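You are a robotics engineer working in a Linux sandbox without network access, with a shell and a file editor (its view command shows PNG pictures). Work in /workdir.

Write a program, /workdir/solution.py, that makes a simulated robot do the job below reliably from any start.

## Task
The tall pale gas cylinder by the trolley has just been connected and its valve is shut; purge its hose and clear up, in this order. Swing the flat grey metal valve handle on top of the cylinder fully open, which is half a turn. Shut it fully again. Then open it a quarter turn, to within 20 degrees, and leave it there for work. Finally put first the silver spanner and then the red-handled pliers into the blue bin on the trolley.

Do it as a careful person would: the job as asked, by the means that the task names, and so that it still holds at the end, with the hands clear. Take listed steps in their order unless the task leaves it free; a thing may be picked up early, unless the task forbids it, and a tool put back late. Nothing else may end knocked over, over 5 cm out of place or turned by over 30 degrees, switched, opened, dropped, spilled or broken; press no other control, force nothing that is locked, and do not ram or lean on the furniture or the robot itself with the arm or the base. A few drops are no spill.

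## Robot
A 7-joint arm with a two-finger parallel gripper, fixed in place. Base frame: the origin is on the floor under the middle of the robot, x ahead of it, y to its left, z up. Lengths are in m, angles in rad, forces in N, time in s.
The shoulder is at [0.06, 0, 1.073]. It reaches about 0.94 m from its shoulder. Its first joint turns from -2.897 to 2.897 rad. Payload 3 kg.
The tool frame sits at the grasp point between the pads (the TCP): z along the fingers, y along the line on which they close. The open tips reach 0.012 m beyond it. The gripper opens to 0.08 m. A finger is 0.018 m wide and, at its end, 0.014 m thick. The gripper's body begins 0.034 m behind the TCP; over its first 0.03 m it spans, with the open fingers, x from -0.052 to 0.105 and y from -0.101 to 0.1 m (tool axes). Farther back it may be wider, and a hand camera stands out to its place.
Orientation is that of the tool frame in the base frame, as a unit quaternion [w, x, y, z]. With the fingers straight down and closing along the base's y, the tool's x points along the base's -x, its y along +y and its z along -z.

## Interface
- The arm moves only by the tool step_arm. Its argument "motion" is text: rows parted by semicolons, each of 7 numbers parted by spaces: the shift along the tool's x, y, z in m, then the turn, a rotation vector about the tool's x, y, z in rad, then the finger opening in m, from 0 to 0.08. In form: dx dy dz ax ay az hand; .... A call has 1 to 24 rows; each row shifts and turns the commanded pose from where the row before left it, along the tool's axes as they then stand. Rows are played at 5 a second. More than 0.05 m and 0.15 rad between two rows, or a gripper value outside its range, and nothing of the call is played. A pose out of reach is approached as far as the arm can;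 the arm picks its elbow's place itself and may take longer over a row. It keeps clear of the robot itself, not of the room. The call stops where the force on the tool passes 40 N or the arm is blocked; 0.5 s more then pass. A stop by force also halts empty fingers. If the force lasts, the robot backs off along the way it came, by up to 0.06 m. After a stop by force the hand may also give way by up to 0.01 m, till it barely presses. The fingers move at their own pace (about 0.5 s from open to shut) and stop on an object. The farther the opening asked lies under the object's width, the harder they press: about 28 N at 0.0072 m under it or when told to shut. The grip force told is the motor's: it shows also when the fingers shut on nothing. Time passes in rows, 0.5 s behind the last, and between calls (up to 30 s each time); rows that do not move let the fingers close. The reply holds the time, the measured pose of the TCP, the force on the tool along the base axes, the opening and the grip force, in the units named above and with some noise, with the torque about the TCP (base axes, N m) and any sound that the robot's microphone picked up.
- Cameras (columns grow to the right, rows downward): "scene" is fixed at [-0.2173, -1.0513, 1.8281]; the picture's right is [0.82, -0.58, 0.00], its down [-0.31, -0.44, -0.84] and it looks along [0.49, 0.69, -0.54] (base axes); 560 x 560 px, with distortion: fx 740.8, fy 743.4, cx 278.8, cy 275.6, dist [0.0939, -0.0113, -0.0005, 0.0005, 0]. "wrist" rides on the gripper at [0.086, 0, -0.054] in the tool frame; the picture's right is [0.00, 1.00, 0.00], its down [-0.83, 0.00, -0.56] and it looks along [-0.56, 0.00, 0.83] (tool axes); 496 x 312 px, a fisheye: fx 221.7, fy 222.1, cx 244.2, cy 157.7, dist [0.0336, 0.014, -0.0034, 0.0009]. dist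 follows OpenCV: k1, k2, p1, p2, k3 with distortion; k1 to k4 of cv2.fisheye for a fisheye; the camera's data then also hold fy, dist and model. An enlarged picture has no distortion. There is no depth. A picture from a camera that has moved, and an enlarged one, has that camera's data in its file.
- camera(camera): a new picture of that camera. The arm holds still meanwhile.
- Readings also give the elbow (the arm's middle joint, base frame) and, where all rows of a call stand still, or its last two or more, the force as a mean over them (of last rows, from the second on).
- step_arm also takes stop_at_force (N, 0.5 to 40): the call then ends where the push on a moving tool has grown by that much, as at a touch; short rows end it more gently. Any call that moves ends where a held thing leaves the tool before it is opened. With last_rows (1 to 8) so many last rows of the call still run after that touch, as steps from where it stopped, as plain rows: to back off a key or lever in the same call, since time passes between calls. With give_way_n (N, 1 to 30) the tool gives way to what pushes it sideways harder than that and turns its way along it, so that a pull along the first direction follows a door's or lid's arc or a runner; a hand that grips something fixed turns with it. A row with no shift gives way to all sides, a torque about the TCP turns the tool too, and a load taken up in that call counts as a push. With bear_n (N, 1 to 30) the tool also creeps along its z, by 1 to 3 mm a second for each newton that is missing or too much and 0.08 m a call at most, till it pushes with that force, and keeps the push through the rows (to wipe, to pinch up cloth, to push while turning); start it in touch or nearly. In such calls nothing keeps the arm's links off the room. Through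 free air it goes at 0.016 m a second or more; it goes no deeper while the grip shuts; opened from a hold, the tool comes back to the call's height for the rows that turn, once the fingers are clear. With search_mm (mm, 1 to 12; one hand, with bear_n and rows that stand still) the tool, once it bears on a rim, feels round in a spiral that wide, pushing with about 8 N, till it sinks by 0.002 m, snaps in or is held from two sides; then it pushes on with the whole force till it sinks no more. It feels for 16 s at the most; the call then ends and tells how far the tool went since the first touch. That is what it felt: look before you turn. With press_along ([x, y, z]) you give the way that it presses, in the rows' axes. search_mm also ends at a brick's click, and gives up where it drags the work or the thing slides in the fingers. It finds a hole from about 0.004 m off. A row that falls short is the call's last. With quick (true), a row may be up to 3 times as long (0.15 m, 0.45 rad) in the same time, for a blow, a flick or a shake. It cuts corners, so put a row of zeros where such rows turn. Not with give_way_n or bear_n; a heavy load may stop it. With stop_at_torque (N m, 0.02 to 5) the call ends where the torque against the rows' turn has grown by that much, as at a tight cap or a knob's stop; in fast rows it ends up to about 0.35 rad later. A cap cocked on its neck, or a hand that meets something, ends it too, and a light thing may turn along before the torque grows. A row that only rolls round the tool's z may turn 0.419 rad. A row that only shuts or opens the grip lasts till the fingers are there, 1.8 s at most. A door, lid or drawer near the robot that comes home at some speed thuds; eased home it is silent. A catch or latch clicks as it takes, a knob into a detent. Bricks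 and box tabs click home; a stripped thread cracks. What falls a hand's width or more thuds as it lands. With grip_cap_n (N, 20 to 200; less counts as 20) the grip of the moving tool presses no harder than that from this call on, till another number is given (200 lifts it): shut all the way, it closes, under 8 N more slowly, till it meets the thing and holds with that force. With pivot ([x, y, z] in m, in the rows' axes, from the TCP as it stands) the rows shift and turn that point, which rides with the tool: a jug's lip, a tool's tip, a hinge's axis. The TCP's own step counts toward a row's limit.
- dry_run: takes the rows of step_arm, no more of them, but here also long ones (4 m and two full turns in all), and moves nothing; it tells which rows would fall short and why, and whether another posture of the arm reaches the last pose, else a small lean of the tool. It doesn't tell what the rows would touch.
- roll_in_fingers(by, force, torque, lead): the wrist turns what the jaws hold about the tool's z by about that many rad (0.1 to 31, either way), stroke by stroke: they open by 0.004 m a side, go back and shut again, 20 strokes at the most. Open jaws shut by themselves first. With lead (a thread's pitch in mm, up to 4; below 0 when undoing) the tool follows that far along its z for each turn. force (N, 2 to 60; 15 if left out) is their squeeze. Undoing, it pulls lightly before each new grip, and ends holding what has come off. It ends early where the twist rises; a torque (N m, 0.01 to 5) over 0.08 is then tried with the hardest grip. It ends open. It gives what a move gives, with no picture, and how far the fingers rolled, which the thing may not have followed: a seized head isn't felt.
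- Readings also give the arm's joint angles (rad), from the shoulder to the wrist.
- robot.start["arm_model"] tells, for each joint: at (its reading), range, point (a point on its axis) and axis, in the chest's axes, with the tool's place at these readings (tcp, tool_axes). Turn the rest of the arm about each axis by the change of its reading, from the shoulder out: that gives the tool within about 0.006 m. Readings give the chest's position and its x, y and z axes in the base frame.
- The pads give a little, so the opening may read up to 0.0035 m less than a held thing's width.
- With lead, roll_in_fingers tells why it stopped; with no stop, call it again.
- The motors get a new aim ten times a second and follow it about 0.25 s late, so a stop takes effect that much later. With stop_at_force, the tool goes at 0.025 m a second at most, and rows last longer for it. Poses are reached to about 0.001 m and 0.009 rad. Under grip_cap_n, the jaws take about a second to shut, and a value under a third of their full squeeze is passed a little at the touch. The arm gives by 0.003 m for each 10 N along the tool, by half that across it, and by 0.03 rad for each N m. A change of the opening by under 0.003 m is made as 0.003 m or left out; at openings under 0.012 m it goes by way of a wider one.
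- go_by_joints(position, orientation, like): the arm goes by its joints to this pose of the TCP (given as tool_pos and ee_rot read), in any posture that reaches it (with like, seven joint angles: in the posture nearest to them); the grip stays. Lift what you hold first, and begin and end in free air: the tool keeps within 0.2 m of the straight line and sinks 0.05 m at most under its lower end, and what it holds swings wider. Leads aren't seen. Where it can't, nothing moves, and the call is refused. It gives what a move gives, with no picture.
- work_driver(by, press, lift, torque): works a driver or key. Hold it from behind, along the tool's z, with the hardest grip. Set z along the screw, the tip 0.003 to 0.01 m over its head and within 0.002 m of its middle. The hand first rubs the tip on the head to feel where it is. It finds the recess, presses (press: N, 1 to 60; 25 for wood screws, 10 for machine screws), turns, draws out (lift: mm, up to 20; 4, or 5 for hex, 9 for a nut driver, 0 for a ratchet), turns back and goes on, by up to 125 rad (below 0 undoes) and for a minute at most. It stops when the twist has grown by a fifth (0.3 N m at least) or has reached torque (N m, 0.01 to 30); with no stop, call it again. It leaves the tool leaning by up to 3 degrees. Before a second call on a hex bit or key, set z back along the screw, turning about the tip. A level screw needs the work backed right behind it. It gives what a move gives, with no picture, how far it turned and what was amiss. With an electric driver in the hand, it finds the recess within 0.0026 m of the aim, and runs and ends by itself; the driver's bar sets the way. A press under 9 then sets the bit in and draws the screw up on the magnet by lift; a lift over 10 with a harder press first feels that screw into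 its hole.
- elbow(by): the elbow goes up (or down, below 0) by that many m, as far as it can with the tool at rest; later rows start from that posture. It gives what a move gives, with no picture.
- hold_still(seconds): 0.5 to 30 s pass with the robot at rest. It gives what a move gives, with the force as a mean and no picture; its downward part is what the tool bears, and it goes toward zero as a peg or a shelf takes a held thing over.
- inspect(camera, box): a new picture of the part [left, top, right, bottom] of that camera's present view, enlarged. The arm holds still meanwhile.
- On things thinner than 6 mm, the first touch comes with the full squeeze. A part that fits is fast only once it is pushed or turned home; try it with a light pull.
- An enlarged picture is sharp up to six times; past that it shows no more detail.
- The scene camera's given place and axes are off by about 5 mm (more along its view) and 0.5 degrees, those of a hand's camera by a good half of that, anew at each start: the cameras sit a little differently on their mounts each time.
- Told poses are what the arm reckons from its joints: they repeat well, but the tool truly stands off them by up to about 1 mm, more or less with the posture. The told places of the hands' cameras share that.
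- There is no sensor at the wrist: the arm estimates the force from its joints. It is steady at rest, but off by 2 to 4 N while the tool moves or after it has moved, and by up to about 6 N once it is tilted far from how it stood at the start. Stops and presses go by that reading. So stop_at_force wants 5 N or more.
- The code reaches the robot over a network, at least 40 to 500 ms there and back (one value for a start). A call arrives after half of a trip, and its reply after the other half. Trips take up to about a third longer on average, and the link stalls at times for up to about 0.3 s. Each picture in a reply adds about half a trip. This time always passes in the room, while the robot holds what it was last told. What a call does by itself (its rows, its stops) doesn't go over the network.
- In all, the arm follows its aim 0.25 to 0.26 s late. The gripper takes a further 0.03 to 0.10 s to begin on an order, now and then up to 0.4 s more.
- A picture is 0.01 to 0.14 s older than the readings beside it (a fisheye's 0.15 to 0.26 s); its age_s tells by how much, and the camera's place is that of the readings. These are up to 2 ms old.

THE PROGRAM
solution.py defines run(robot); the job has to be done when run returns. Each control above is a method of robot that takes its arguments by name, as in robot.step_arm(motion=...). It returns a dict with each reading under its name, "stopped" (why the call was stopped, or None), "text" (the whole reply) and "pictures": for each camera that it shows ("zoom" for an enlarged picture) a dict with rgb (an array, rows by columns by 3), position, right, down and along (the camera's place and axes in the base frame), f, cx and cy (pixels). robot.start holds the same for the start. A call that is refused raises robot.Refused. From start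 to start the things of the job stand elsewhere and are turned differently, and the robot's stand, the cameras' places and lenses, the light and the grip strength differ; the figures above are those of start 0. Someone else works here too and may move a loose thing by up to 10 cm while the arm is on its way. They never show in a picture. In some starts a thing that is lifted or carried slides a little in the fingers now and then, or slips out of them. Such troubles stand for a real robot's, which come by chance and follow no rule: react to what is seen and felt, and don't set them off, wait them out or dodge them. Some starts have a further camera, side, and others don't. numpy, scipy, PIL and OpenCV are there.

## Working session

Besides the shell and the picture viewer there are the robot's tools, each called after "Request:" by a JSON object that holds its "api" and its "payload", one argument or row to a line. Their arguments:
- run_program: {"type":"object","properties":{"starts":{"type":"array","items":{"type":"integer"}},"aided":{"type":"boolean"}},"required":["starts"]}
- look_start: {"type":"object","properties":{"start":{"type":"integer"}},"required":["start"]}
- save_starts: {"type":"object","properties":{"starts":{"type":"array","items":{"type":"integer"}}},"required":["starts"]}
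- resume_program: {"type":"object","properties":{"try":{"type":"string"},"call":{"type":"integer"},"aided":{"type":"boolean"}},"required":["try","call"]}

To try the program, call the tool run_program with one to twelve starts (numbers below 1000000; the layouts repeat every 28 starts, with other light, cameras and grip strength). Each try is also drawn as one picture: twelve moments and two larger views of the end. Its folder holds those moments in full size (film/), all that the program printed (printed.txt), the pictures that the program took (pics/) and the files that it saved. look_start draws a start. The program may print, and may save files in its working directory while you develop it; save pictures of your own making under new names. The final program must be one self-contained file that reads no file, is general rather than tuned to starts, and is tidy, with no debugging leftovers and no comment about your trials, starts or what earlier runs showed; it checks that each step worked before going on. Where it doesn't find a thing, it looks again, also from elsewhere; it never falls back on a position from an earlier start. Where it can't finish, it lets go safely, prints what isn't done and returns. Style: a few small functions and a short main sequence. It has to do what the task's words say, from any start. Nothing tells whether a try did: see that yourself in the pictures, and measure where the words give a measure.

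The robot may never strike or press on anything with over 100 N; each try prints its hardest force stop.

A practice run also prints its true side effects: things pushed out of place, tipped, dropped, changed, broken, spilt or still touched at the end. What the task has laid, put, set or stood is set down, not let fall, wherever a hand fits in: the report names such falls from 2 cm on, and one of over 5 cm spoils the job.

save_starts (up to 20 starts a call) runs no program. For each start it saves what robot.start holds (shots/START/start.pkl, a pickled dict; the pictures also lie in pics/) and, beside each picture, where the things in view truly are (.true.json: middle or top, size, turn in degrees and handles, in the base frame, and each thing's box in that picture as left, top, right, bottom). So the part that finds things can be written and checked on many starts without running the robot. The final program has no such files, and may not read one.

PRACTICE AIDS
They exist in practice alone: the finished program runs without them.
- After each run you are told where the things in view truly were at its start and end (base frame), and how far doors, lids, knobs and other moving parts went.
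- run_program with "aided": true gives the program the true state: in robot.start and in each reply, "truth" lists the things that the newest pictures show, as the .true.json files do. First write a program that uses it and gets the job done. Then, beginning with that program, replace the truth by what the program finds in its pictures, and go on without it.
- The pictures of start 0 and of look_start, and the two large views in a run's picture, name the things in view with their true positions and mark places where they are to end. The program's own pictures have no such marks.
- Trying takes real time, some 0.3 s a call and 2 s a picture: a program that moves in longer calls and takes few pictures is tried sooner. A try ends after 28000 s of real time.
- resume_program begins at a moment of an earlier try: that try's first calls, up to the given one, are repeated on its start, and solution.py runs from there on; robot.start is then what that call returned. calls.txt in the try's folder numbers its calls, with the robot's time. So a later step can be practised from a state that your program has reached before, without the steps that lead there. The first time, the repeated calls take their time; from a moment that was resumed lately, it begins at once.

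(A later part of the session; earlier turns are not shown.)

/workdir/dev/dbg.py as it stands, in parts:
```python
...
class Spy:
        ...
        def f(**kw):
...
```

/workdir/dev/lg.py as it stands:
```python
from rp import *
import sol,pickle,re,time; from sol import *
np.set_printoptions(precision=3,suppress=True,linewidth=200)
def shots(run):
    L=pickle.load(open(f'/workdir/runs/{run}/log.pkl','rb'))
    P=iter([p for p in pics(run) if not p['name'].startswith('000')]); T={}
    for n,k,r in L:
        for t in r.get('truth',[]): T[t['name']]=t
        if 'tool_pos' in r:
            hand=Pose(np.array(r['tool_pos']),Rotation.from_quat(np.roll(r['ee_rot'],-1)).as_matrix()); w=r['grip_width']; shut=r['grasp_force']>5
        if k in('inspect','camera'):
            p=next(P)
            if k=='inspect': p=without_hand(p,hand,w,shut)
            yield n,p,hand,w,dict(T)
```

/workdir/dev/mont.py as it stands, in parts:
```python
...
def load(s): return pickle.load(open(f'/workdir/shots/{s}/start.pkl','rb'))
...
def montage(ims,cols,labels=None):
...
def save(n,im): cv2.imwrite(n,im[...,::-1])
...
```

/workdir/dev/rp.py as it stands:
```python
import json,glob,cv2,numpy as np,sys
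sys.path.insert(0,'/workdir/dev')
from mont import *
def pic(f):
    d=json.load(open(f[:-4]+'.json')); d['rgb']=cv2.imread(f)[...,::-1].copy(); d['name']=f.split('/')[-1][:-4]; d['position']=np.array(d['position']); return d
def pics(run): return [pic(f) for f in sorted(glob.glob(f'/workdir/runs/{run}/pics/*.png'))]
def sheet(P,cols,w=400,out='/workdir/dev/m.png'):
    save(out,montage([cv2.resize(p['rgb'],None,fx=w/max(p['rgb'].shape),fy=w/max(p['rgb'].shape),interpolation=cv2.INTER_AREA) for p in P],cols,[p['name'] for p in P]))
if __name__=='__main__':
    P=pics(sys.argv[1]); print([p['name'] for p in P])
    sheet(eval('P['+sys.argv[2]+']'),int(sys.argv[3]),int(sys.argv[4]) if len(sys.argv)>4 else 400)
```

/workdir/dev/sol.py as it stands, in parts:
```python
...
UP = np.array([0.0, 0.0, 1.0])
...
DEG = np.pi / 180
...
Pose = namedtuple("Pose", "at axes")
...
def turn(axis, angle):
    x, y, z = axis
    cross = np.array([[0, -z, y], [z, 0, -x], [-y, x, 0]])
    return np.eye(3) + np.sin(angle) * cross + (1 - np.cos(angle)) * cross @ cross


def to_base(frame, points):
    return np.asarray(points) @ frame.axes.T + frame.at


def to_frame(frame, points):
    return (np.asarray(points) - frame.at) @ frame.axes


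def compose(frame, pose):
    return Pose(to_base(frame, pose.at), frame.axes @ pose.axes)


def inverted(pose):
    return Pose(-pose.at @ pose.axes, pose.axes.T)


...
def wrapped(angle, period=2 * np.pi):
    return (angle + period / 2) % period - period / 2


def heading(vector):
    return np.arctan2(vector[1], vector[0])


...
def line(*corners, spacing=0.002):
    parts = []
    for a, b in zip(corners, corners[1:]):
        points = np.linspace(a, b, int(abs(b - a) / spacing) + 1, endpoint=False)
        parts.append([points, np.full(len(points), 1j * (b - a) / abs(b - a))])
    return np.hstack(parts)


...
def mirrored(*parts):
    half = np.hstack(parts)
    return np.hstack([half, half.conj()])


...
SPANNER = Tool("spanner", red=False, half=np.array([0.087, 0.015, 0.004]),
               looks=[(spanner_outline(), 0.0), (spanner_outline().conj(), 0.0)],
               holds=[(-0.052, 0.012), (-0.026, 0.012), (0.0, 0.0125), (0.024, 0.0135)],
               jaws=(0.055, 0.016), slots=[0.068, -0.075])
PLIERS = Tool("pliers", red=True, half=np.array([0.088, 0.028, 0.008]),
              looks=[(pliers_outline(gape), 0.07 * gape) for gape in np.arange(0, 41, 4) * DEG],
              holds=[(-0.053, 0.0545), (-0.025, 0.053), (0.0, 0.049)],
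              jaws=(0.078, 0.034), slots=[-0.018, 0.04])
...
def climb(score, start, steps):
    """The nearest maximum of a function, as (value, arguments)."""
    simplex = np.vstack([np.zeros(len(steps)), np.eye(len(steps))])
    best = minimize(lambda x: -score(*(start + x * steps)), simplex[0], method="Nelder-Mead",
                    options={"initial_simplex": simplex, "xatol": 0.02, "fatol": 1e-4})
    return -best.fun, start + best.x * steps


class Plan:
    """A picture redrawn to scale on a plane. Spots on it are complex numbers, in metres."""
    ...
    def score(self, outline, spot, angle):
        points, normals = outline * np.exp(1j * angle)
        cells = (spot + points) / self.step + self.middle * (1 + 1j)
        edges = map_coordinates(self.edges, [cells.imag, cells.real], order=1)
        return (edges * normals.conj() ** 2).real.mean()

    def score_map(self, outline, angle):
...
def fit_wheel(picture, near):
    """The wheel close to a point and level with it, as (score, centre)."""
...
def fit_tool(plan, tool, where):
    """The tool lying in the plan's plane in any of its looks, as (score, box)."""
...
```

```bash
cd /workdir; grep -E "fit_tool|topple|inhand|stop" runs/031_start73/log.txt | cut -c1-150 | awk 'NR<0 || /pliers/ && ++p%3==0 || !/pliers/' | head -90; python - <<'E'
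import re,glob,numpy as np,pickle
for d in sorted(glob.glob('runs/0[123]*')):
    try: L=pickle.load(open(d+'/log.pkl','rb'))
    except: continue
    t0=None;out=[];held=0;carry=0;n_c=0
    for n,k,r in L:
        if 'tool_pos' not in r: continue
        h=r['grasp_force']>5 and r['grip_width']>.004 and r['tool_pos'][2]<1.3
        if h and t0 is None: t0=r['t']
        if not h and t0 is not None:
            if r['grasp_force']>5 or 'left the tool' in str(r.get('stopped')): out.append('%.1fs z%.2f %s'%(r['t']-t0,r['tool_pos'][2]-.849,k[:2]))
            carry+=r['t']-t0;n_c+=1;t0=None
    if n_c: print(d[5:],n_c,'%.0f'%carry,out)
E
```

```text
fit_tool #8 spanner 0.30 [0.336 0.299 0.853] y-79 h0.015 true [0.334, 0.311, 0.861] y109.0 t90 [0.843, 0.879]
fit_tool #10 spanner 0.27 [0.334 0.303 0.853] y109 h0.015 true [0.334, 0.311, 0.861] y109.0 t90 [0.843, 0.879]
fit_tool #17 spanner 0.37 [0.333 0.318 0.853] y109 h0.015 true [0.334, 0.311, 0.861] y109.0 t90 [0.843, 0.879]
fit_tool #19 spanner 0.39 [0.333 0.318 0.853] y110 h0.015 true [0.334, 0.311, 0.861] y109.0 t90 [0.843, 0.879]
fit_tool #26 spanner 0.34 [0.337 0.302 0.853] y112 h0.015 true [0.334, 0.311, 0.861] y109.0 t90 [0.843, 0.879]
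fit_tool #29 spanner 0.30 [0.337 0.3   0.853] y113 h0.015 true [0.334, 0.311, 0.861] y109.0 t90 [0.843, 0.879]
fit_tool #35 spanner 0.32 [0.343 0.299 0.853] y107 h0.015 true [0.334, 0.311, 0.861] y109.0 t90 [0.843, 0.879]
fit_tool #37 spanner 0.27 [0.336 0.298 0.853] y109 h0.015 true [0.334, 0.311, 0.861] y109.0 t90 [0.843, 0.879]
fit_tool #37 pliers 0.69 [0.46  0.127 0.857] y-59 h0.028 true [0.451, 0.136, 0.857] y-60.0 t1 [0.847, 0.866]
fit_tool #46 spanner 0.39 [0.333 0.317 0.853] y109 h0.015 true [0.334, 0.311, 0.861] y109.0 t90 [0.843, 0.879]
fit_tool #48 spanner 0.38 [0.333 0.318 0.853] y110 h0.015 true [0.334, 0.311, 0.861] y109.0 t90 [0.843, 0.879]
fit_tool #55 spanner 0.34 [0.337 0.301 0.853] y112 h0.015 true [0.334, 0.311, 0.861] y109.0 t90 [0.843, 0.879]
fit_tool #58 spanner 0.31 [0.333 0.309 0.853] y113 h0.015 true [0.334, 0.311, 0.861] y109.0 t90 [0.843, 0.879]
stop 61 stopped in row 3: the force on the tool changed by as much as was aske [0.3529, 0.2604, 0.8624] [1.1, -0.8, 0.5]
inhand #65 w0.0041 z0.864 tilt 91 rel [-0.052  0.     0.014] foot [0.843, 0.879]
topple ! #68
fit_tool #74 spanner 0.33 [0.323 0.285 0.853] y107 h0.015 true [0.326, 0.307, 0.861] y106.0 t90 [0.843, 0.879]
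fit_tool #76 spanner 0.26 [0.326 0.296 0.853] y107 h0.015 true [0.326, 0.307, 0.861] y106.0 t90 [0.843, 0.879]
fit_tool #78 pliers 0.65 [0.459 0.128 0.857] y-59 h0.028 true [0.451, 0.136, 0.857] y-60.0 t1 [0.847, 0.866]
fit_tool #85 spanner 0.34 [0.323 0.315 0.853] y107 h0.015 true [0.326, 0.307, 0.861] y106.0 t90 [0.843, 0.879]
fit_tool #87 spanner 0.37 [0.323 0.316 0.853] y108 h0.015 true [0.326, 0.307, 0.861] y106.0 t90 [0.843, 0.879]
fit_tool #94 spanner 0.32 [0.328 0.298 0.853] y110 h0.015 true [0.326, 0.307, 0.861] y106.0 t90 [0.843, 0.879]
fit_tool #97 spanner 0.30 [0.324 0.309 0.853] y111 h0.015 true [0.326, 0.307, 0.861] y106.0 t90 [0.843, 0.879]
fit_tool #103 spanner 0.32 [0.323 0.285 0.853] y107 h0.015 true [0.326, 0.307, 0.861] y106.0 t90 [0.843, 0.879]
fit_tool #105 spanner 0.26 [0.325 0.299 0.853] y107 h0.015 true [0.326, 0.307, 0.861] y106.0 t90 [0.843, 0.879]
fit_tool #114 spanner 0.38 [0.323 0.315 0.853] y107 h0.015 true [0.326, 0.307, 0.861] y106.0 t90 [0.843, 0.879]
fit_tool #116 spanner 0.39 [0.324 0.315 0.853] y107 h0.015 true [0.326, 0.307, 0.861] y106.0 t90 [0.843, 0.879]
fit_tool #123 spanner 0.32 [0.328 0.299 0.853] y110 h0.015 true [0.326, 0.307, 0.861] y106.0 t90 [0.843, 0.879]
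fit_tool #126 spanner 0.30 [0.324 0.308 0.853] y111 h0.015 true [0.326, 0.307, 0.861] y106.0 t90 [0.843, 0.879]
stop 129 stopped in row 2: the force on the tool changed by as much as was aske [0.342, 0.2591, 0.8628] [1.0, -0.8, -0.4]
inhand #133 w0.0041 z0.864 tilt 91 rel [-0.05   0.     0.013] foot [0.843, 0.879]
topple ! #136
fit_tool #142 spanner 0.32 [0.315 0.29  0.853] y108 h0.015 true [0.317, 0.304, 0.861] y105.0 t90 [0.843, 0.879]
fit_tool #144 spanner 0.28 [0.314 0.287 0.853] y110 h0.015 true [0.317, 0.304, 0.861] y105.0 t90 [0.843, 0.879]
fit_tool #144 pliers 0.69 [0.46  0.127 0.857] y-59 h0.028 true [0.451, 0.136, 0.857] y-60.0 t1 [0.847, 0.866]
fit_tool #153 spanner 0.31 [0.315 0.312 0.853] y106 h0.015 true [0.317, 0.304, 0.861] y105.0 t90 [0.843, 0.879]
fit_tool #155 spanner 0.32 [0.315 0.312 0.853] y106 h0.015 true [0.317, 0.304, 0.861] y105.0 t90 [0.843, 0.879]
fit_tool #162 spanner 0.27 [0.316 0.303 0.853] y-74 h0.015 true [0.317, 0.304, 0.861] y105.0 t90 [0.843, 0.879]
fit_tool #164 spanner 0.24 [0.316 0.309 0.853] y-73 h0.015 true [0.317, 0.304, 0.861] y105.0 t90 [0.843, 0.879]
fit_tool #171 spanner 0.30 [0.448 0.11  0.853] y135 h0.015 true [0.317, 0.304, 0.861] y105.0 t90 [0.843, 0.879]
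fit_tool #173 spanner 0.24 [0.426 0.132 0.853] y-43 h0.015 true [0.317, 0.304, 0.861] y105.0 t90 [0.843, 0.879]
fit_tool #178 spanner 0.31 [0.446 0.151 0.853] y122 h0.015 true [0.317, 0.304, 0.861] y105.0 t90 [0.843, 0.879]
fit_tool #180 spanner 0.24 [0.463 0.135 0.853] y-67 h0.015 true [0.317, 0.304, 0.861] y105.0 t90 [0.843, 0.879]
fit_tool #187 spanner 0.19 [0.452 0.152 0.853] y-67 h0.015 true [0.317, 0.304, 0.861] y105.0 t90 [0.843, 0.879]
fit_tool #193 spanner 0.32 [0.315 0.29  0.853] y108 h0.015 true [0.317, 0.304, 0.861] y105.0 t90 [0.843, 0.879]
fit_tool #195 spanner 0.27 [0.314 0.287 0.853] y110 h0.015 true [0.317, 0.304, 0.861] y105.0 t90 [0.843, 0.879]
fit_tool #197 pliers 0.65 [0.46  0.128 0.857] y-59 h0.028 true [0.451, 0.136, 0.857] y-60.0 t1 [0.847, 0.866]
fit_tool #204 spanner 0.32 [0.319 0.296 0.853] y109 h0.015 true [0.317, 0.304, 0.861] y105.0 t90 [0.843, 0.879]
fit_tool #207 spanner 0.31 [0.319 0.293 0.853] y109 h0.015 true [0.317, 0.304, 0.861] y105.0 t90 [0.843, 0.879]
stop! 214 stopped in row 1: the force on the tool passed its limit at 40 N (the  [0.3363, 0.2435, 0.8625] [-0.2, -1.4, -0.1]
inhand #217 w0.0089 z1.039 tilt 90 rel [-0.062 -0.002  0.014] foot [1.02, 1.055]
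inhand #230 w0.0089 z0.961 tilt 90 rel [-0.061  0.     0.014] foot [0.847, 0.986]
fit_tool #249 pliers 0.62 [0.451 0.139 0.857] y-60 h0.028 true [0.451, 0.136, 0.857] y-60.0 t1 [0.847, 0.866]
stop! 261 stopped in row 11: the held thing left the tool; the commanded pose is [0.4254, 0.1849, 1.0209] [-0.4, 0.5, -0.9]
inhand #262 w0.0000 z1.021 tilt 1 rel [ 0.081 -0.025  0.15 ] foot [0.847, 0.866]
inhand #264 w0.0000 z1.021 tilt 1 rel [ 0.082 -0.026  0.15 ] foot [0.847, 0.866]
fit_tool #273 pliers 0.64 [0.386 0.214 0.857] y-36 h0.038 true [0.38, 0.215, 0.857] y-33.0 t1 [0.847, 0.866]
stop 286 stopped in row 2: the force on the tool changed by as much as was aske [0.4425, 0.1748, 0.861] [-0.1, -1.6, 0.0]
inhand #290 w0.0244 z0.862 tilt 1 rel [ 0.078 -0.001  0.005] foot [0.848, 0.866]
fit_tool #297 pliers 0.69 [0.386 0.211 0.857] y-40 h0.028 true [0.379, 0.218, 0.857] y-41.0 t1 [0.847, 0.866]
fit_tool #309 pliers 0.56 [0.377 0.22  0.857] y-40 h0.028 true [0.379, 0.218, 0.857] y-41.0 t1 [0.847, 0.866]
stop 312 stopped in row 3: the force on the tool changed by as much as was aske [0.3372, 0.255, 0.8627] [-2.6, -0.9, -0.4]
stop! 316 stopped in row 11: the held thing left the tool; the commanded pose is [0.3363, 0.2547, 1.0097] [-1.1, -2.2, -1.5]
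inhand #317 w0.0000 z1.010 tilt 91 rel [0.118 0.325 0.073] foot [0.848, 0.98]
inhand #319 w0.0000 z1.010 tilt 91 rel [0.118 0.325 0.072] foot [0.848, 0.98]
fit_tool #340 pliers 0.00 [0.014 0.145 0.857] y-26 h0.028 true [0.125, 0.232, 0.036] y14.0 t63 [-0.004, 0.076]
fit_tool #359 pliers 0.00 [0.087 0.103 0.857] y-26 h0.028 true [0.125, 0.232, 0.036] y16.0 t65 [-0.003, 0.075]
fit_tool #378 pliers 0.00 [-0.034 -0.144  0.857] y-26 h0.028 true [0.125, 0.233, 0.036] y17.0 t66 [-0.002, 0.074]
fit_tool #399 pliers 0.00 [ 0.254 -0.096  0.857] y-26 h0.028 true [0.125, 0.234, 0.036] y18.0 t67 [-0.002, 0.073]
013_start18 3 31 ['2.3s z0.15 st', '1.8s z0.10 st']
013_start2 3 87 []
013_start5 3 83 []
013_start8 3 90 []
014_start0 2 60 []
014_start1 1 16 ['16.1s z0.18 st']
014_start18 2 58 []
014_start4 1 28 []
014_start7 3 82 []
017_start10 1 102 []
017_start3 4 144 ['27.0s z0.03 st']
017_start4 2 114 []
017_start6 5 103 ['2.2s z0.14 st', '3.2s z0.19 st']
021_start6 1 9 ['9.2s z0.20 st']
024_start6 3 43 ['1.3s z0.07 st', '10.7s z0.21 go']
025_start18 2 63 []
025_start21 4 102 ['1.8s z0.11 st']
025_start24 3 74 ['2.1s z0.12 st']
025_start8 2 77 []
026_start10 2 38 []
026_start56 2 72 []
026_start58 3 99 []
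026_start60 4 103 ['2.4s z0.14 st']
026_start61 3 102 []
026_start62 4 109 ['1.7s z0.09 st']
026_start63 4 82 ['1.5s z0.08 st', '16.9s z0.16 st']
026_start64 6 81 ['2.3s z0.14 st', '3.3s z0.19 st', '1.6s z0.09 st', '2.0s z0.12 st']
026_start67 2 73 []
026_start68 3 116 []
026_start69 5 167 ['7.9s z0.23 go']
026_start70 3 96 []
027_start10 2 41 []
029_start71 3 103 []
029_start72 4 102 ['6.4s z0.25 go']
029_start73 5 43 ['2.7s z0.17 st', '2.3s z0.14 st', '2.3s z0.14 st']
029_start75 2 75 []
029_start76 2 53 ['15.1s z0.21 st']
031_start73 6 45 ['2.9s z0.17 st', '2.9s z0.16 st']
```

View /workdir/runs/031_start73/film.png

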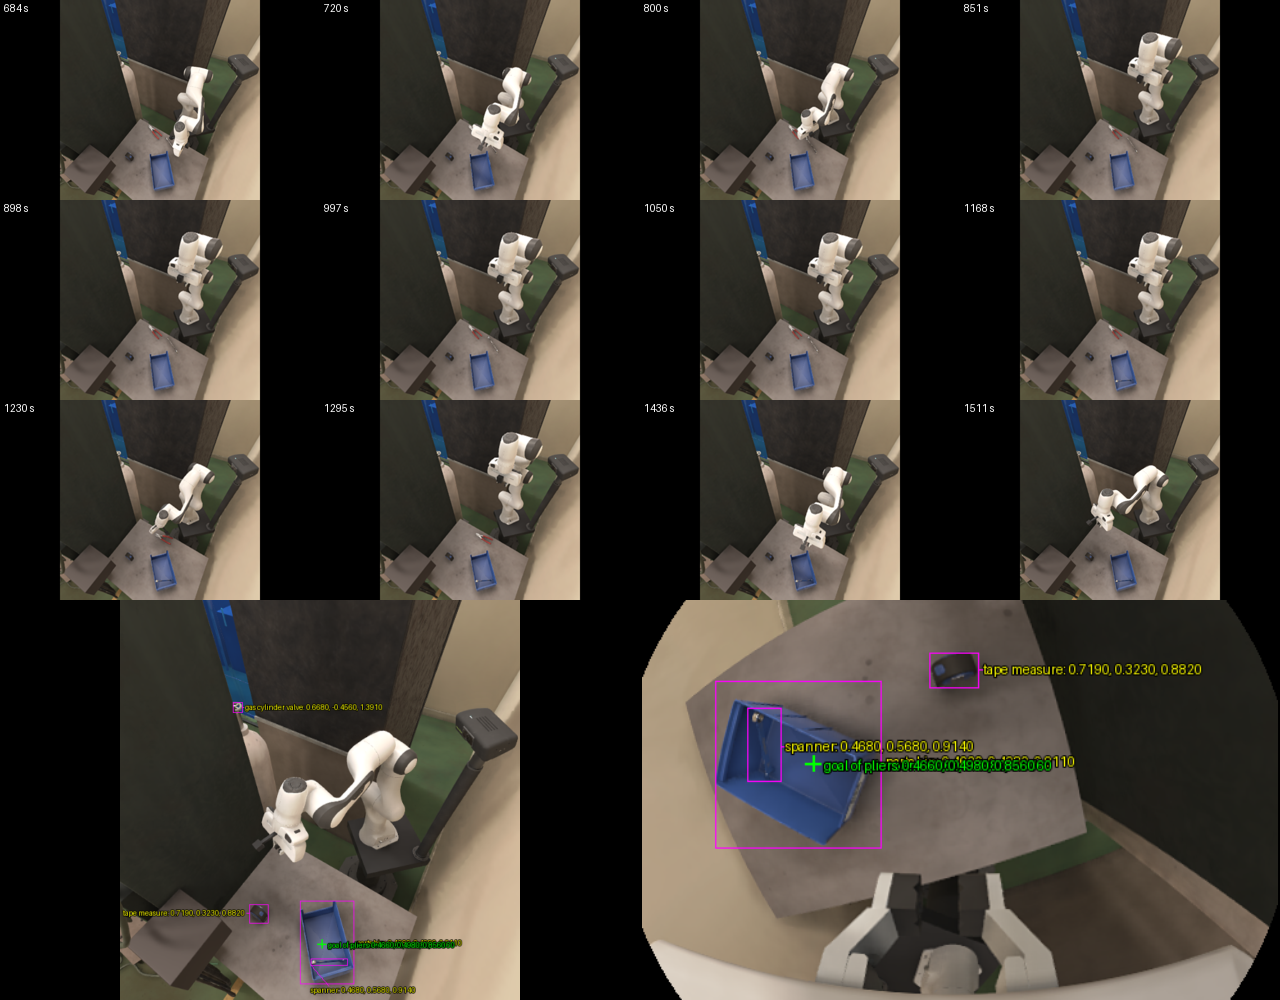

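```bash
cd /workdir/dev; cat > s1.py <<'E'
import re,glob,numpy as np,pickle
from sol import *
np.set_printoptions(precision=2,suppress=True,linewidth=200)
for d in sorted(glob.glob('/workdir/runs/0[1-9]*')):
    try: L=pickle.load(open(d+'/log.pkl','rb'))
    except: continue
    t0=None;T={}
    for i,(n,k,r) in enumerate(L):
        for t in r.get('truth',[]): T[t['name']]=t
        if 'tool_pos' not in r: continue
        h=r['grasp_force']>5 and r['grip_width']>.004 and r['tool_pos'][2]<1.3
        hand=Pose(np.array(r['tool_pos']),Rotation.from_quat(np.roll(r['ee_rot'],-1)).as_matrix())
        if h and t0 is None:
            t0=r['t']; name='pliers' if r['grip_width']>.02 else 'spanner'; f=r['grasp_force']
            if name not in T: t0=None; continue
            tp=Pose(np.array(T[name]['centre']),turn(UP,T[name]['yaw']*DEG)); rel=compose(inverted(hand),tp); hold=to_frame(tp,hand.at)[0]
        if not h and t0 is not None:
            if r['grasp_force']>5 or 'left the tool' in str(r.get('stopped')):
                now=compose(hand,rel); after=[t for _,_,q in L[i:i+16] for t in q.get('truth',[]) if t['name']==name]
                print(d[14:],n,name,'f%.0f hold %.3f'%(f,hold),'%.1fs z%.2f'%(r['t']-t0,r['tool_pos'][2]-.849),(to_frame(now,after[-1]['centre'])[:2],round(wrapped(after[-1]['yaw']*DEG-heading(now.axes[:,0]))/DEG)) if after else None)
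            t0=None
E
python s1.py
```

```text
013_start18 27 spanner f34 hold 0.049 2.3s z0.15 (array([ 0.05, -0.  ]), 0)
013_start18 169 spanner f34 hold 0.051 1.8s z0.10 (array([ 0.02, -0.02]), -7)
014_start1 34 spanner f37 hold -0.054 16.1s z0.18 (array([0.03, 0.  ]), -4)
017_start3 172 spanner f41 hold -0.014 27.0s z0.03 (array([-0., -0.]), 0)
017_start6 212 pliers f44 hold 0.001 2.2s z0.14 (array([-0., -0.]), 0)
017_start6 274 pliers f43 hold -0.052 3.2s z0.19 (array([-0.01, -0.  ]), 1)
021_start6 17 spanner f43 hold -0.052 9.2s z0.20 (array([-0.09,  0.03]), 23)
024_start6 48 spanner f43 hold -0.025 1.3s z0.07 (array([-0., -0.]), 0)
024_start6 79 spanner f43 hold -0.026 10.7s z0.21 (array([-0.03,  0.01]), -2)
025_start21 111 pliers f34 hold -0.048 1.8s z0.11 (array([-0.01,  0.  ]), 1)
025_start24 93 pliers f42 hold -0.048 2.1s z0.12 (array([-0.,  0.]), -3)
026_start60 276 pliers f37 hold -0.049 2.4s z0.14 (array([-0., -0.]), 2)
026_start62 180 spanner f21 hold -0.047 1.7s z0.09 (array([-0.,  0.]), 0)
026_start63 220 pliers f24 hold 0.005 1.5s z0.08 (array([0.01, 0.  ]), 1)
026_start63 255 pliers f24 hold 0.005 16.9s z0.16 (array([-0.,  0.]), 1)
026_start64 196 spanner f38 hold -0.057 2.3s z0.14 (array([-0.05, -0.02]), 0)
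026_start64 227 spanner f38 hold -0.056 3.3s z0.19 (array([-0.06,  0.  ]), -3)
026_start64 258 spanner f38 hold -0.053 1.6s z0.09 (array([-0.01, -0.  ]), 0)
026_start64 335 pliers f38 hold -0.055 2.0s z0.12 (array([-0.02,  0.  ]), -1)
026_start69 219 spanner f33 hold -0.044 7.9s z0.23 (array([0.03, 0.01]), 4)
029_start72 217 pliers f37 hold -0.055 6.4s z0.25 (array([ 0.01, -0.03]), -10)
029_start73 194 spanner f22 hold -0.056 2.7s z0.17 (array([-0.08, -0.01]), 7)
029_start73 253 spanner f22 hold -0.062 2.3s z0.14 (array([-0.04, -0.01]), 10)
029_start73 284 spanner f22 hold -0.061 2.3s z0.14 (array([-0.04, -0.01]), 10)
029_start76 185 spanner f30 hold -0.044 15.1s z0.21 (array([ 0.06, -0.  ]), 1)
031_start73 261 pliers f22 hold -0.057 2.9s z0.17 (array([-0.11, -0.02]), 25)
031_start73 316 pliers f22 hold -0.057 2.9s z0.16 (array([-0.22, -0.13]), 49)
```

```bash
cd /workdir/dev; cat > f1.py <<'E'
from mont import *
from sol import *
ims=[];acc=[]
for s in range(40):
    d=load(s); hand=Pose(np.array(d['tool_pos']),Rotation.from_quat(np.roll(d['ee_rot'],-1)).as_matrix())
    fr=compose(hand,Pose([0.009,0,0],np.array([[0,0,1.],[1,0,0],[0,1,0]])))
    pl=Plan(d['pictures']['wrist'],fr.at,.08,.00025,fr.axes)
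    im=pl.rgb[140:400][::-1]; acc.append(im)
    if s<11: ims.append(im.astype(np.uint8))
ims.append(np.mean(acc,0).astype(np.uint8))
save('m.png',montage(ims,3,list(range(12))))
E
python f1.py; cd ..; for r in 029_start73 026_start64 026_start62 026_start63 031_start73; do python - <<E
import pickle
L=pickle.load(open('runs/$r/log.pkl','rb'));p=0;o=[]
for n,k,r in L:
    if 'tool_pos' not in r: continue
    h=r['grasp_force']>5 and r['grip_width']>.004 and r['tool_pos'][2]<1.3
    if h and not p: o.append((n,r['grip_width']))
    p=h
print('$r',o)
E
done
```

```text
029_start73 [(193, 0.0137), (252, 0.0144), (283, 0.0144), (314, 0.0129), (357, 0.0126)]
026_start64 [(195, 0.0125), (226, 0.0129), (257, 0.0122), (291, 0.0122), (334, 0.054), (363, 0.054)]
026_start62 [(179, 0.012), (210, 0.012), (257, 0.0481), (297, 0.0546)]
026_start63 [(176, 0.0122), (219, 0.0482), (248, 0.0483), (283, 0.0547)]
031_start73 [(64, 0.0041), (132, 0.0041), (215, 0.0089), (260, 0.0555), (289, 0.0244), (315, 0.0559)]
```

View /workdir/dev/m.png

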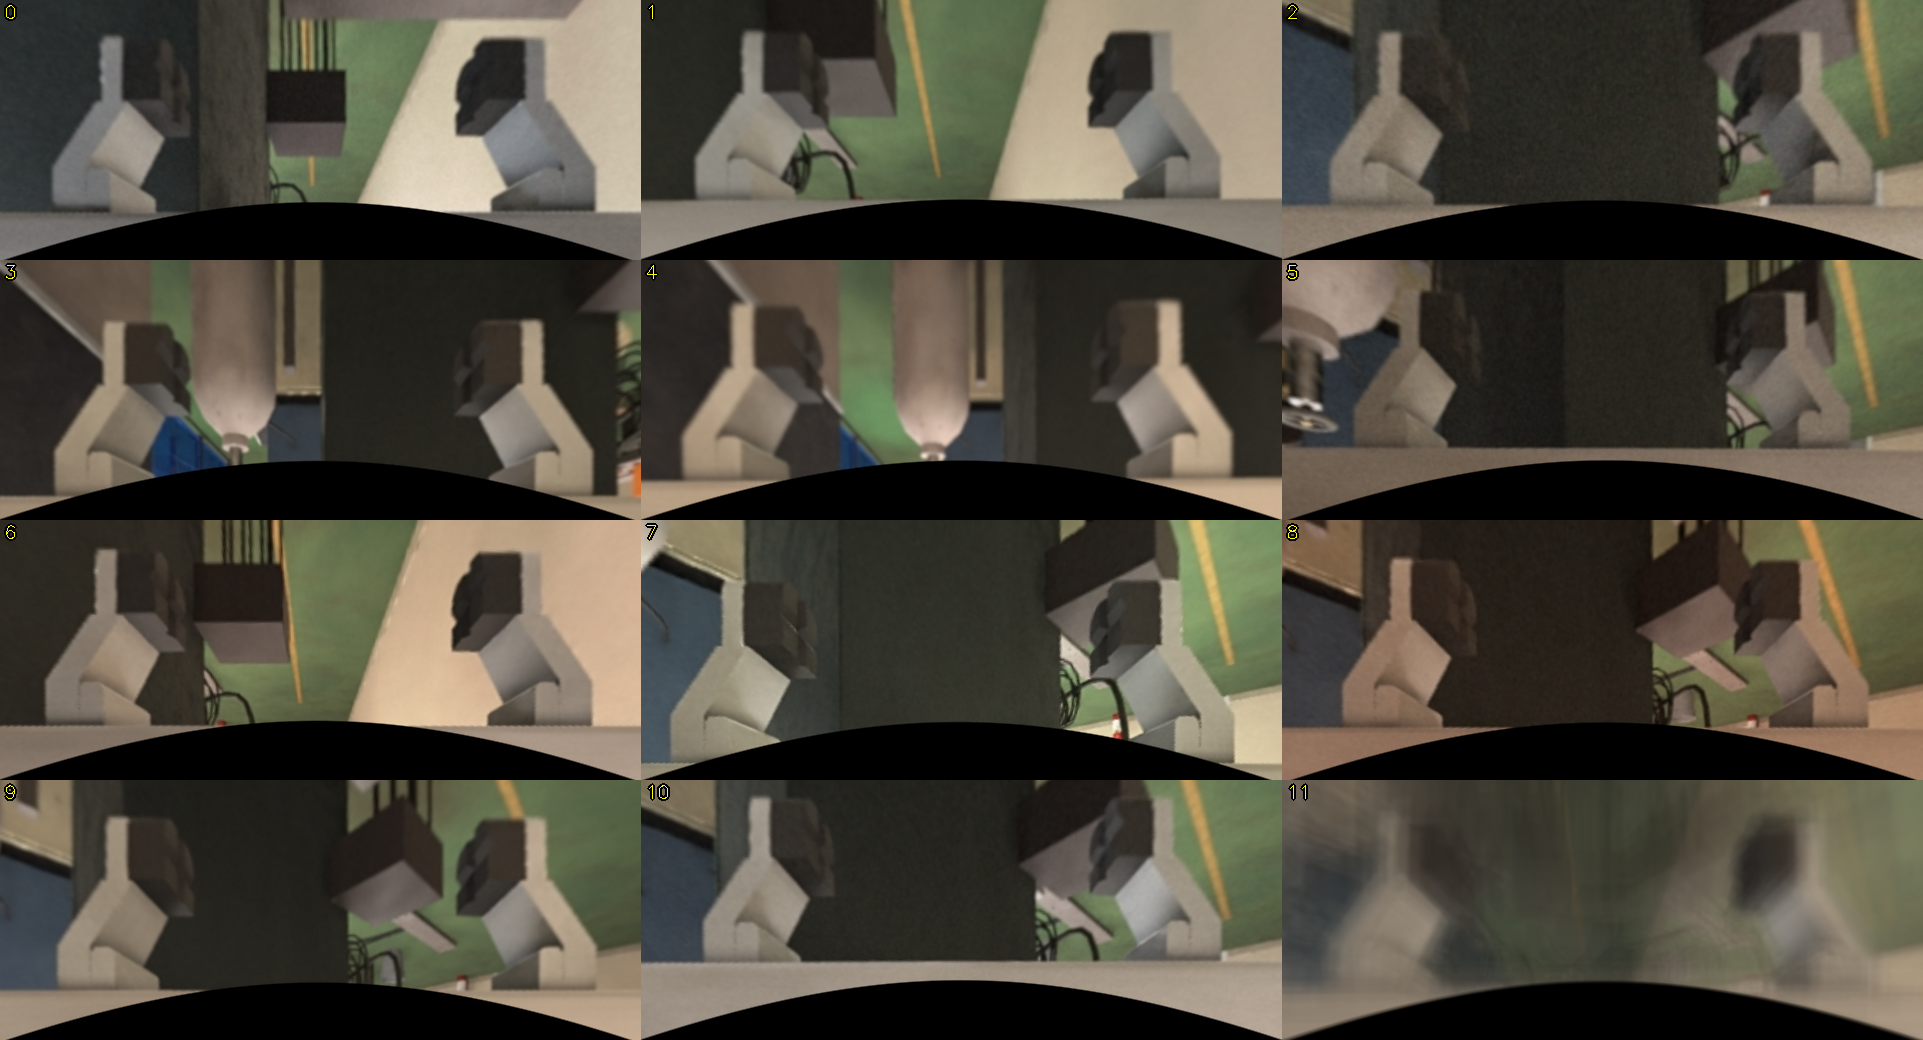

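```bash
cd /workdir/dev; cat > f2.py <<'E'
from mont import *
from sol import *
np.set_printoptions(precision=2,suppress=True,linewidth=200)
def fingers_outline():
    back = line(0.042 + 0.011j, 0.0552 + 0.011j, 0.0552 - 0.004j, 0.0675 - 0.0215j, 0.0675 - 0.029j, spacing=0.0005)
    front = line(0.0502 + 0.01j, 0.0502 - 0.004j, spacing=0.0005), line(0.049 - 0.0055j, 0.058 - 0.0195j, spacing=0.0005)
    return mirrored(back, *front)
def fit(picture, hand):
    fr=compose(hand,Pose([0.009,0,0],np.array([[0,0,1.],[1,0,0],[0,1,0]])))
    plan=Plan(picture,fr.at,.085,.0005,fr.axes); o=fingers_outline()
    fits=[]
    for size in (0.92,0.94,0.96,0.98,1,1.02,1.04,1.06,1.08):
        spot=plan.spots.flat[(plan.score_map(o*[[size],[1]],0)*(np.abs(plan.spots)<.015)).argmax()]
        fits.append(climb(lambda x,y,size: plan.score(o*[[size],[1]],x+1j*y,0),[spot.real,spot.imag,size],[.0005,.0005,.01]))
    score,(x,y,size)=max(fits,key=lambda f:f[0])
    return score,to_base(plan.frame,(plan.eye-[x,y,0])/size),fr
if __name__=='__main__':
  acc=[];D=[]
  for s in range(40):
    d=load(s); hand=Pose(np.array(d['tool_pos']),Rotation.from_quat(np.roll(d['ee_rot'],-1)).as_matrix())
    p=d['pictures']['wrist']; sc,eye,fr=fit(p,hand); D.append((eye-p['position'])@hand.axes*1000); print(s,'%.2f'%sc,D[-1],end='; ')
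    acc.append(Plan({**p,'position':eye},fr.at,.08,.0001,fr.axes).rgb[400:1000][::-1])
  print(np.mean(D,0),np.std(D,0))
  im=np.mean(acc,0); im=np.ascontiguousarray(((im+im[:,::-1])*.7).clip(0,255).astype(np.uint8))
  for q in fingers_outline()[0]:
    if q.real>0: cv2.circle(im,(round(q.real*1e4+800),round(199-q.imag*1e4)),1,(255,0,0),-1)
  save('m.png',im)
E
time python f2.py
```

```text
0 0.40 [ 1.36 -2.22 -0.59]; 1 0.37 [ 3.8  -0.12 -4.21]; 2 0.45 [ 3.38 -1.9  -3.85]; 3 0.48 [-0.65  0.08  6.5 ]; 4 0.49 [-2.85  2.46  3.33]; 5 0.41 [ 9.06 -1.17 -8.7 ]; 6 0.39 [ 1.07 -1.01 -1.91]; 7 0.42 [-3.34  2.22  8.56]; 8 0.37 [ 3.69 -1.79 -1.91]; 9 0.45 [ 1.51 -2.42 -0.77]; 10 0.34 [  6.32  -2.25 -10.04]; 11 0.39 [ 5.42 -5.79 -7.19]; 12 0.38 [-0.89 -3.67 -1.46]; 13 0.39 [ 1.93 -2.7   1.59]; 14 0.43 [-0.41 -0.63  2.35]; 15 0.43 [1.94 0.37 0.43]; 16 0.42 [ 9.71 -2.79 -5.41]; 17 0.44 [2.68 0.51 0.07]; 18 0.43 [ 2.1  -1.29 -4.49]; 19 0.34 [-2.37 -2.03 -1.92]; 20 0.43 [-4.07 -0.62  4.82]; 21 0.43 [ 7.82 -6.22 -5.  ]; 22 0.47 [ 6.64 -2.03 -1.29]; 23 0.48 [-0.88 -0.23 -1.2 ]; 24 0.38 [ 0.6  -2.53  0.  ]; 25 0.50 [-1.26  2.08  2.49]; 26 0.39 [0.23 1.31 0.31]; 27 0.34 [ 1.94  0.89 -2.05]; 28 0.44 [-2.88  4.17  7.17]; 29 0.35 [ 5.39 -3.61 -4.07]; 30 0.37 [ 2.04  1.8  -2.77]; 31 0.47 [ 1.13 -1.12 -5.24]; 32 0.50 [ 3.66 -1.1   0.57]; 33 0.36 [3.76 2.96 1.53]; 34 0.39 [ 0.    1.2  -1.47]; 35 0.38 [ 4.31 -1.68 -0.69]; 36 0.38 [ 6.19  0.07 -2.82]; 37 0.43 [-1.37 -0.79  3.1 ]; 38 0.37 [-3.02  0.25  0.79]; 39 0.41 [ 3.75 -0.17 -4.1 ]; [ 1.94 -0.79 -0.99] [3.42 2.16 3.95]
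real	0m20.805s
user	0m18.407s
sys	0m3.127s
```

View /workdir/dev/m.png

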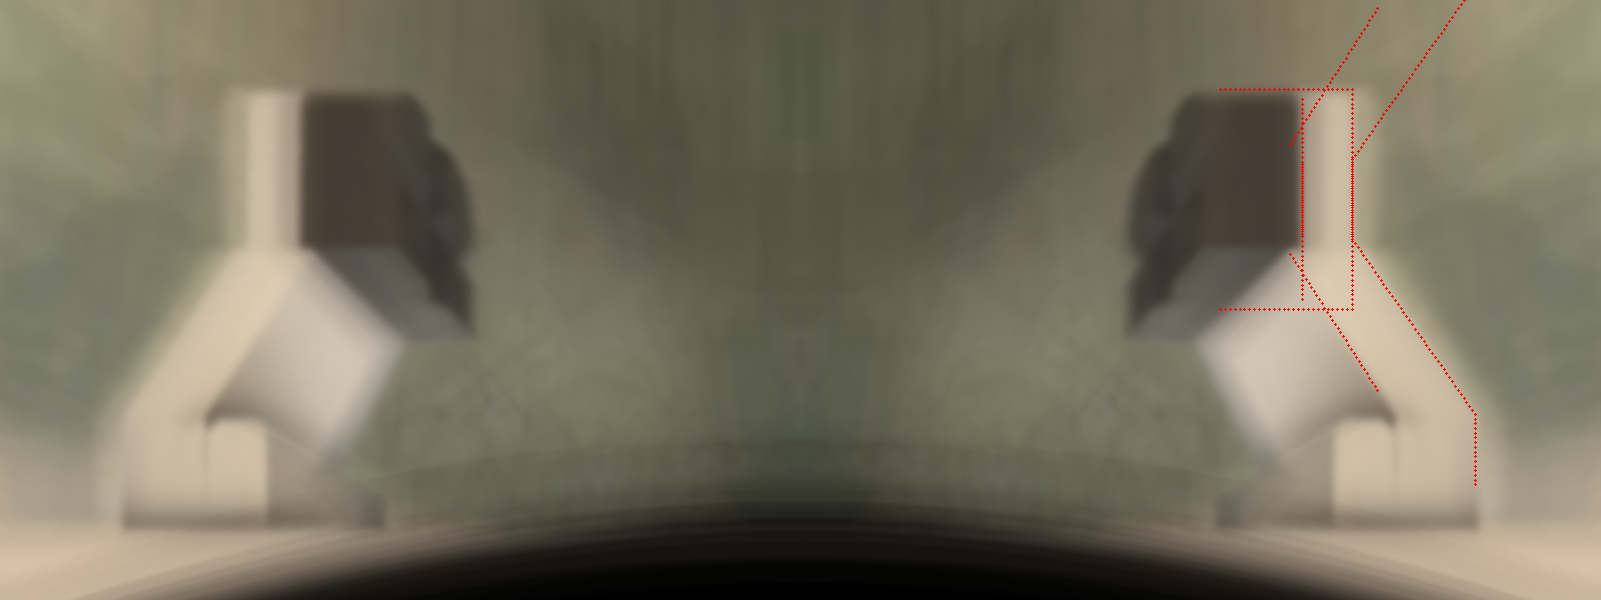

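```bash
cd /workdir/dev; cat > f2.py <<'E'
from mont import *
from sol import *
np.set_printoptions(precision=1,suppress=True,linewidth=200)
def fingers_outline():
    back = 0.0108 + 0.041j, 0.0108 + 0.0552j, -0.0045 + 0.0552j, -0.0215 + 0.0675j, -0.029 + 0.0675j
    front = 0.01 + 0.0502j, -0.005 + 0.05j, -0.0055 + 0.0487j, -0.021 + 0.0592j
    return mirrored(line(*back, spacing=0.0005), line(*front, spacing=0.0005))
def fit(picture, hand):
    fr=compose(hand,Pose([0.009,0,0],np.array([[0,0,1.],[0,-1,0],[1,0,0]])))
    plan=Plan(picture,fr.at,.085,.0005,fr.axes); o=fingers_outline()
    fits=[]
    for size in (0.91,0.94,0.97,1,1.03,1.06,1.09):
        spot=plan.spots.flat[(plan.score_map(o*[[size],[1]],0)*(np.abs(plan.spots)<.015)).argmax()]
        fits.append(climb(lambda x,y,size: plan.score(o*[[size],[1]],x+1j*y,0),[spot.real,spot.imag,size],[.0005,.0005,.01]))
    score,(x,y,size)=max(fits,key=lambda f:f[0])
    return score,to_base(plan.frame,(plan.eye-[x,y,0])/size),fr
if __name__=='__main__':
  acc=[];D=[]
  for s in range(40):
    d=load(s); hand=Pose(np.array(d['tool_pos']),Rotation.from_quat(np.roll(d['ee_rot'],-1)).as_matrix())
    p=d['pictures']['wrist']; sc,eye,fr=fit(p,hand); D.append(np.array([(eye-p['position'])@p[a] for a in('right','down','along')])*1000); print(s,'%.2f'%sc,D[-1],end='; ')
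    acc.append(Plan({**p,'position':eye},fr.at,.08,.0001,fr.axes).rgb.transpose(1,0,2)[400:1000][::-1])
  print(np.mean(D,0),np.std(D,0))
  im=np.mean(acc,0); im=np.ascontiguousarray(((im+im[:,::-1])*.7).clip(0,255).astype(np.uint8))
  for q in fingers_outline()[0]:
    if q.imag>0: cv2.circle(im,(round(q.imag*1e4+800),round(199-q.real*1e4)),1,(255,0,0),-1)
  save('m.png',im[:,1000:])
E
time python f2.py
```

```text
0 0.64 [-0.8  0.2  1.1]; 1 0.62 [ 1.   0.  -3.3]; 2 0.63 [ 0.6  0.8 -0.7]; 3 0.75 [-0.8 -3.6  5. ]; 4 0.71 [ 1.2 -0.4  3.2]; 5 0.55 [ 0.2 -1.6 -9.5]; 6 0.63 [0.5 1.2 0.2]; 7 0.61 [ 2.2 -2.   9.1]; 8 0.63 [-0.7 -1.1 -1.9]; 9 0.71 [-1.5 -0.2  0.1]; 10 0.59 [-0.2  1.7 -7.8]; 11 0.67 [-4.3  0.4 -6.1]; 12 0.56 [-1.1  3.1  3.7]; 13 0.63 [-2.8 -2.4 -0.2]; 14 0.66 [-0.  -0.5  3.3]; 15 0.65 [ 2.  -0.5  1.3]; 16 0.50 [ 0.3 -2.6 -5.3]; 17 0.60 [ 0.4 -2.2 -2.1]; 18 0.54 [-0.8  1.  -4.1]; 19 0.56 [-1.   3.6  1.4]; 20 0.55 [-0.6  0.6  6.6]; 21 0.68 [-4.6 -2.8 -4.7]; 22 0.69 [-1.8 -4.4 -4.2]; 23 0.66 [-0.2  1.4  0.4]; 24 0.68 [-1.6  0.2  1.4]; 25 0.78 [2.8 0.3 4.4]; 26 0.60 [1.9 0.1 1.3]; 27 0.59 [ 1.5  0.  -1.7]; 28 0.69 [ 5.1 -0.9  9.4]; 29 0.61 [-2.1 -1.  -4.2]; 30 0.56 [ 1.  -0.9 -4.1]; 31 0.73 [-1.1  2.2 -4.8]; 32 0.77 [-1.8 -3.8 -2.2]; 33 0.59 [ 4.1 -2.9  1.2]; 34 0.65 [2.3 1.6 0.6]; 35 0.56 [-0.3 -2.2 -0.5]; 36 0.66 [ 1.4 -2.4 -3.3]; 37 0.56 [-1.9 -1.3  1.7]; 38 0.55 [-0.4  1.5  1.9]; 39 0.67 [ 1.7  0.5 -2. ]; [-0.  -0.5 -0.4] [2.  1.8 4.1]
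real	0m20.130s
user	0m17.194s
sys	0m3.675s
```

View /workdir/dev/m.png

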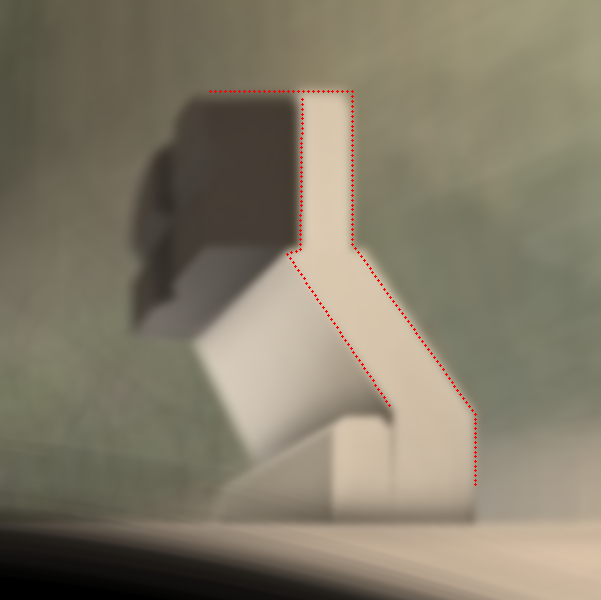

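```bash
cd /workdir/dev; cat > f3.py <<'E'
from lg import *
from f2 import fit
E=[];W=[]
for run in ['026_start%d'%s for s in (56,58,60,61,62,63,64,67,68,69,70)]+['029_start%d'%s for s in range(71,77)]:
    txt=open(f'/workdir/runs/{run}/log.txt').read()
    want={int(m[0]):(m[1],np.array(m[3].split(),float)) for m in re.findall(r'fit_tool #(\d+) (\w+) ([\d.]+) \[([^\]]*)\]',txt)}
    off=None;k=0
    for n,p,hand,w,T in shots(run):
        if off is None:
            sc,eye,_=fit(p,hand); off=(eye-p['position'])@hand.axes; print('\n',run,'%.2f'%sc,off*1000,end=' | ')
        q={**p,'position':p['position']+hand.axes@off}
        if n==14:
            t=np.array(T['gas cylinder valve']['centre']); e=[(fit_wheel(x,t)[1]-t)[:2]*1000 for x in (p,q)]; W.append(e); print('W',*e,end=' ')
        if n in want and hand.at[2]<.93 and k<2:
            k+=1; name=want[n][0]; tool=PLIERS if name=='pliers' else SPANNER; t=T[name]; e=[]
            for x in (p,q):
                pl=Plan(x,want[n][1],.13,.0008); s,b=fit_tool(pl,tool._replace(looks=tool.looks[:2]),np.abs(pl.spots)<.03)
                e.append(((b.at-t['centre'])@turn(UP,t['yaw']*DEG))[:2]*1000)
            print(name[0],*e,end=' '); E.append(e)
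print(); print(np.mean(E,0),np.std(E,0),np.mean(W,0),np.std(W,0))
E
time python f3.py
```

```text
 026_start56 0.63 [-1.5  2.6 -0.5] | W [ 2.6 -2.9] [-0.2 -1.7] s [ 0.4 -2.7] [ 2.6 -0.2] p [-1.9  6.5] [0.3 9.2] 
 026_start58 0.60 [-0.3  3.7  2.5] | W [3.1 3.2] [ 1.9 -0.5] s [ 1.5 -4.6] [-0.4 -0.8] s [ -8.3 -11.2] [-10.3 -11.4] 
 026_start60 0.76 [ 5.2  1.8 -6.6] | W [0.8 0.3] [ 1.8 -1.2] s [-1.8 -1.6] [ 2.3 -1. ] s [-3.2  0.7] [ 0.1 -1.6] 
 026_start61 0.55 [-0.4 -3.   0. ] | W [ 0.5 -3.9] [ 2.  -1.1] s [ 0.5 -4.4] [ 0.2 -1.4] p [1.7 3.5] [1.4 6.5] 
 026_start62 0.61 [ 5.8  3.1 -6.3] | W [0.9 0. ] [-2.  -1.4] s [ 5.2 -2.7] [1.9 0. ] s [ 5.2 -3. ] [ 2.1 -0.3] 
 026_start63 0.64 [4.  2.3 0.1] | W [0.7 3.7] [3.3 0.8] s [-1.6  3.7] [1.6 1.4] p [4.4 3.4] [0.4 5.7] 
 026_start64 0.59 [ 0.1 -0.1 -2.6] | W [ 0.9 -2.8] [ 0.7 -0.9] s [-1.6 -2.4] [-1.7 -0.9] s [-5.3  0. ] [ 3.4 -0.1] 
 026_start67 0.60 [ 1.8  0.4 -2.8] | W [-0.8  0.8] [-1.2  0.6] s [-0.4  0.1] [ 1.  -0.2] p [4.7 7.2] [3.9 8. ] 
 026_start68 0.56 [ 1.9 -1.4  0.8] | W [-1.2 -0.9] [ 1.2 -1. ] s [-0.6 -1.3] [ 1.5 -0.1] s [ 6.3 -0.7] [ 2.9 -0.8] 
 026_start69 0.65 [1.6 1.1 1.7] | W [0.3 4.2] [0.4 0.9] s [ 1.1 -0.2] [ 1.1 -1.3] s [ 8.  -1.9] [ 2.9 -0.4] 
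 026_start70 0.64 [-3.9  1.5  6.5] | W [ 2.  -1.4] [ 0.5 -2. ] s [-7.4 -2. ] [-2.2 -1.3] s [ 1.7 -3.1] [-1.9 -1.3] 
 029_start71 0.62 [-0.1  2.7  6. ] | W [-3.3  0.6] [-1.  -2.4] s [ 4.  -1.2] [ 4.6 -0.2] p [-1.7  9.6] [-0.8  7.1] 
 029_start72 0.60 [-0.7  2.3 -1.6] | W [ 1.7 -0.8] [-0.9 -1.9] s [-0.3 -2.4] [ 3.7 -0.6] p [-0.8  5.8] [1.1 8.1] 
 029_start73 0.64 [-0.6  6.5 -3.2] | W [5.5 1.3] [-0.3 -2.4] s [-3.9 -7.4] [ 1.5 -0.5] s [ 5.3 -5.6] [ 0.6 -2.6] 
 029_start74 0.68 [ 1.7  5.1 -0.8] | W [4.7 4.1] [ 1.5 -1.5] 
 029_start75 0.71 [ 0.1 -3.5 -4.6] | W [ 1.1 -3.9] [0.8 0.6] s [ 2.  -3.2] [-1.9  0.4] p [-0.9 11. ] [2.2 7. ] 
 029_start76 0.56 [-1.4 -0.2  1.5] | W [-1.8  1.1] [-1.8  1.4] s [ 8.4 -1.1] [ 7.1 -1.1] p [5.  8.1] [4.9 7.8] 
[[ 0.8 -0.1]
 [ 1.1  1. ]] [[4.1 4.9]
 [2.9 4.2]] [[ 1.1  0.2]
 [ 0.4 -0.8]] [[2.1 2.6]
 [1.4 1.2]]
real	1m19.214s
user	1m18.550s
sys	0m0.424s
```

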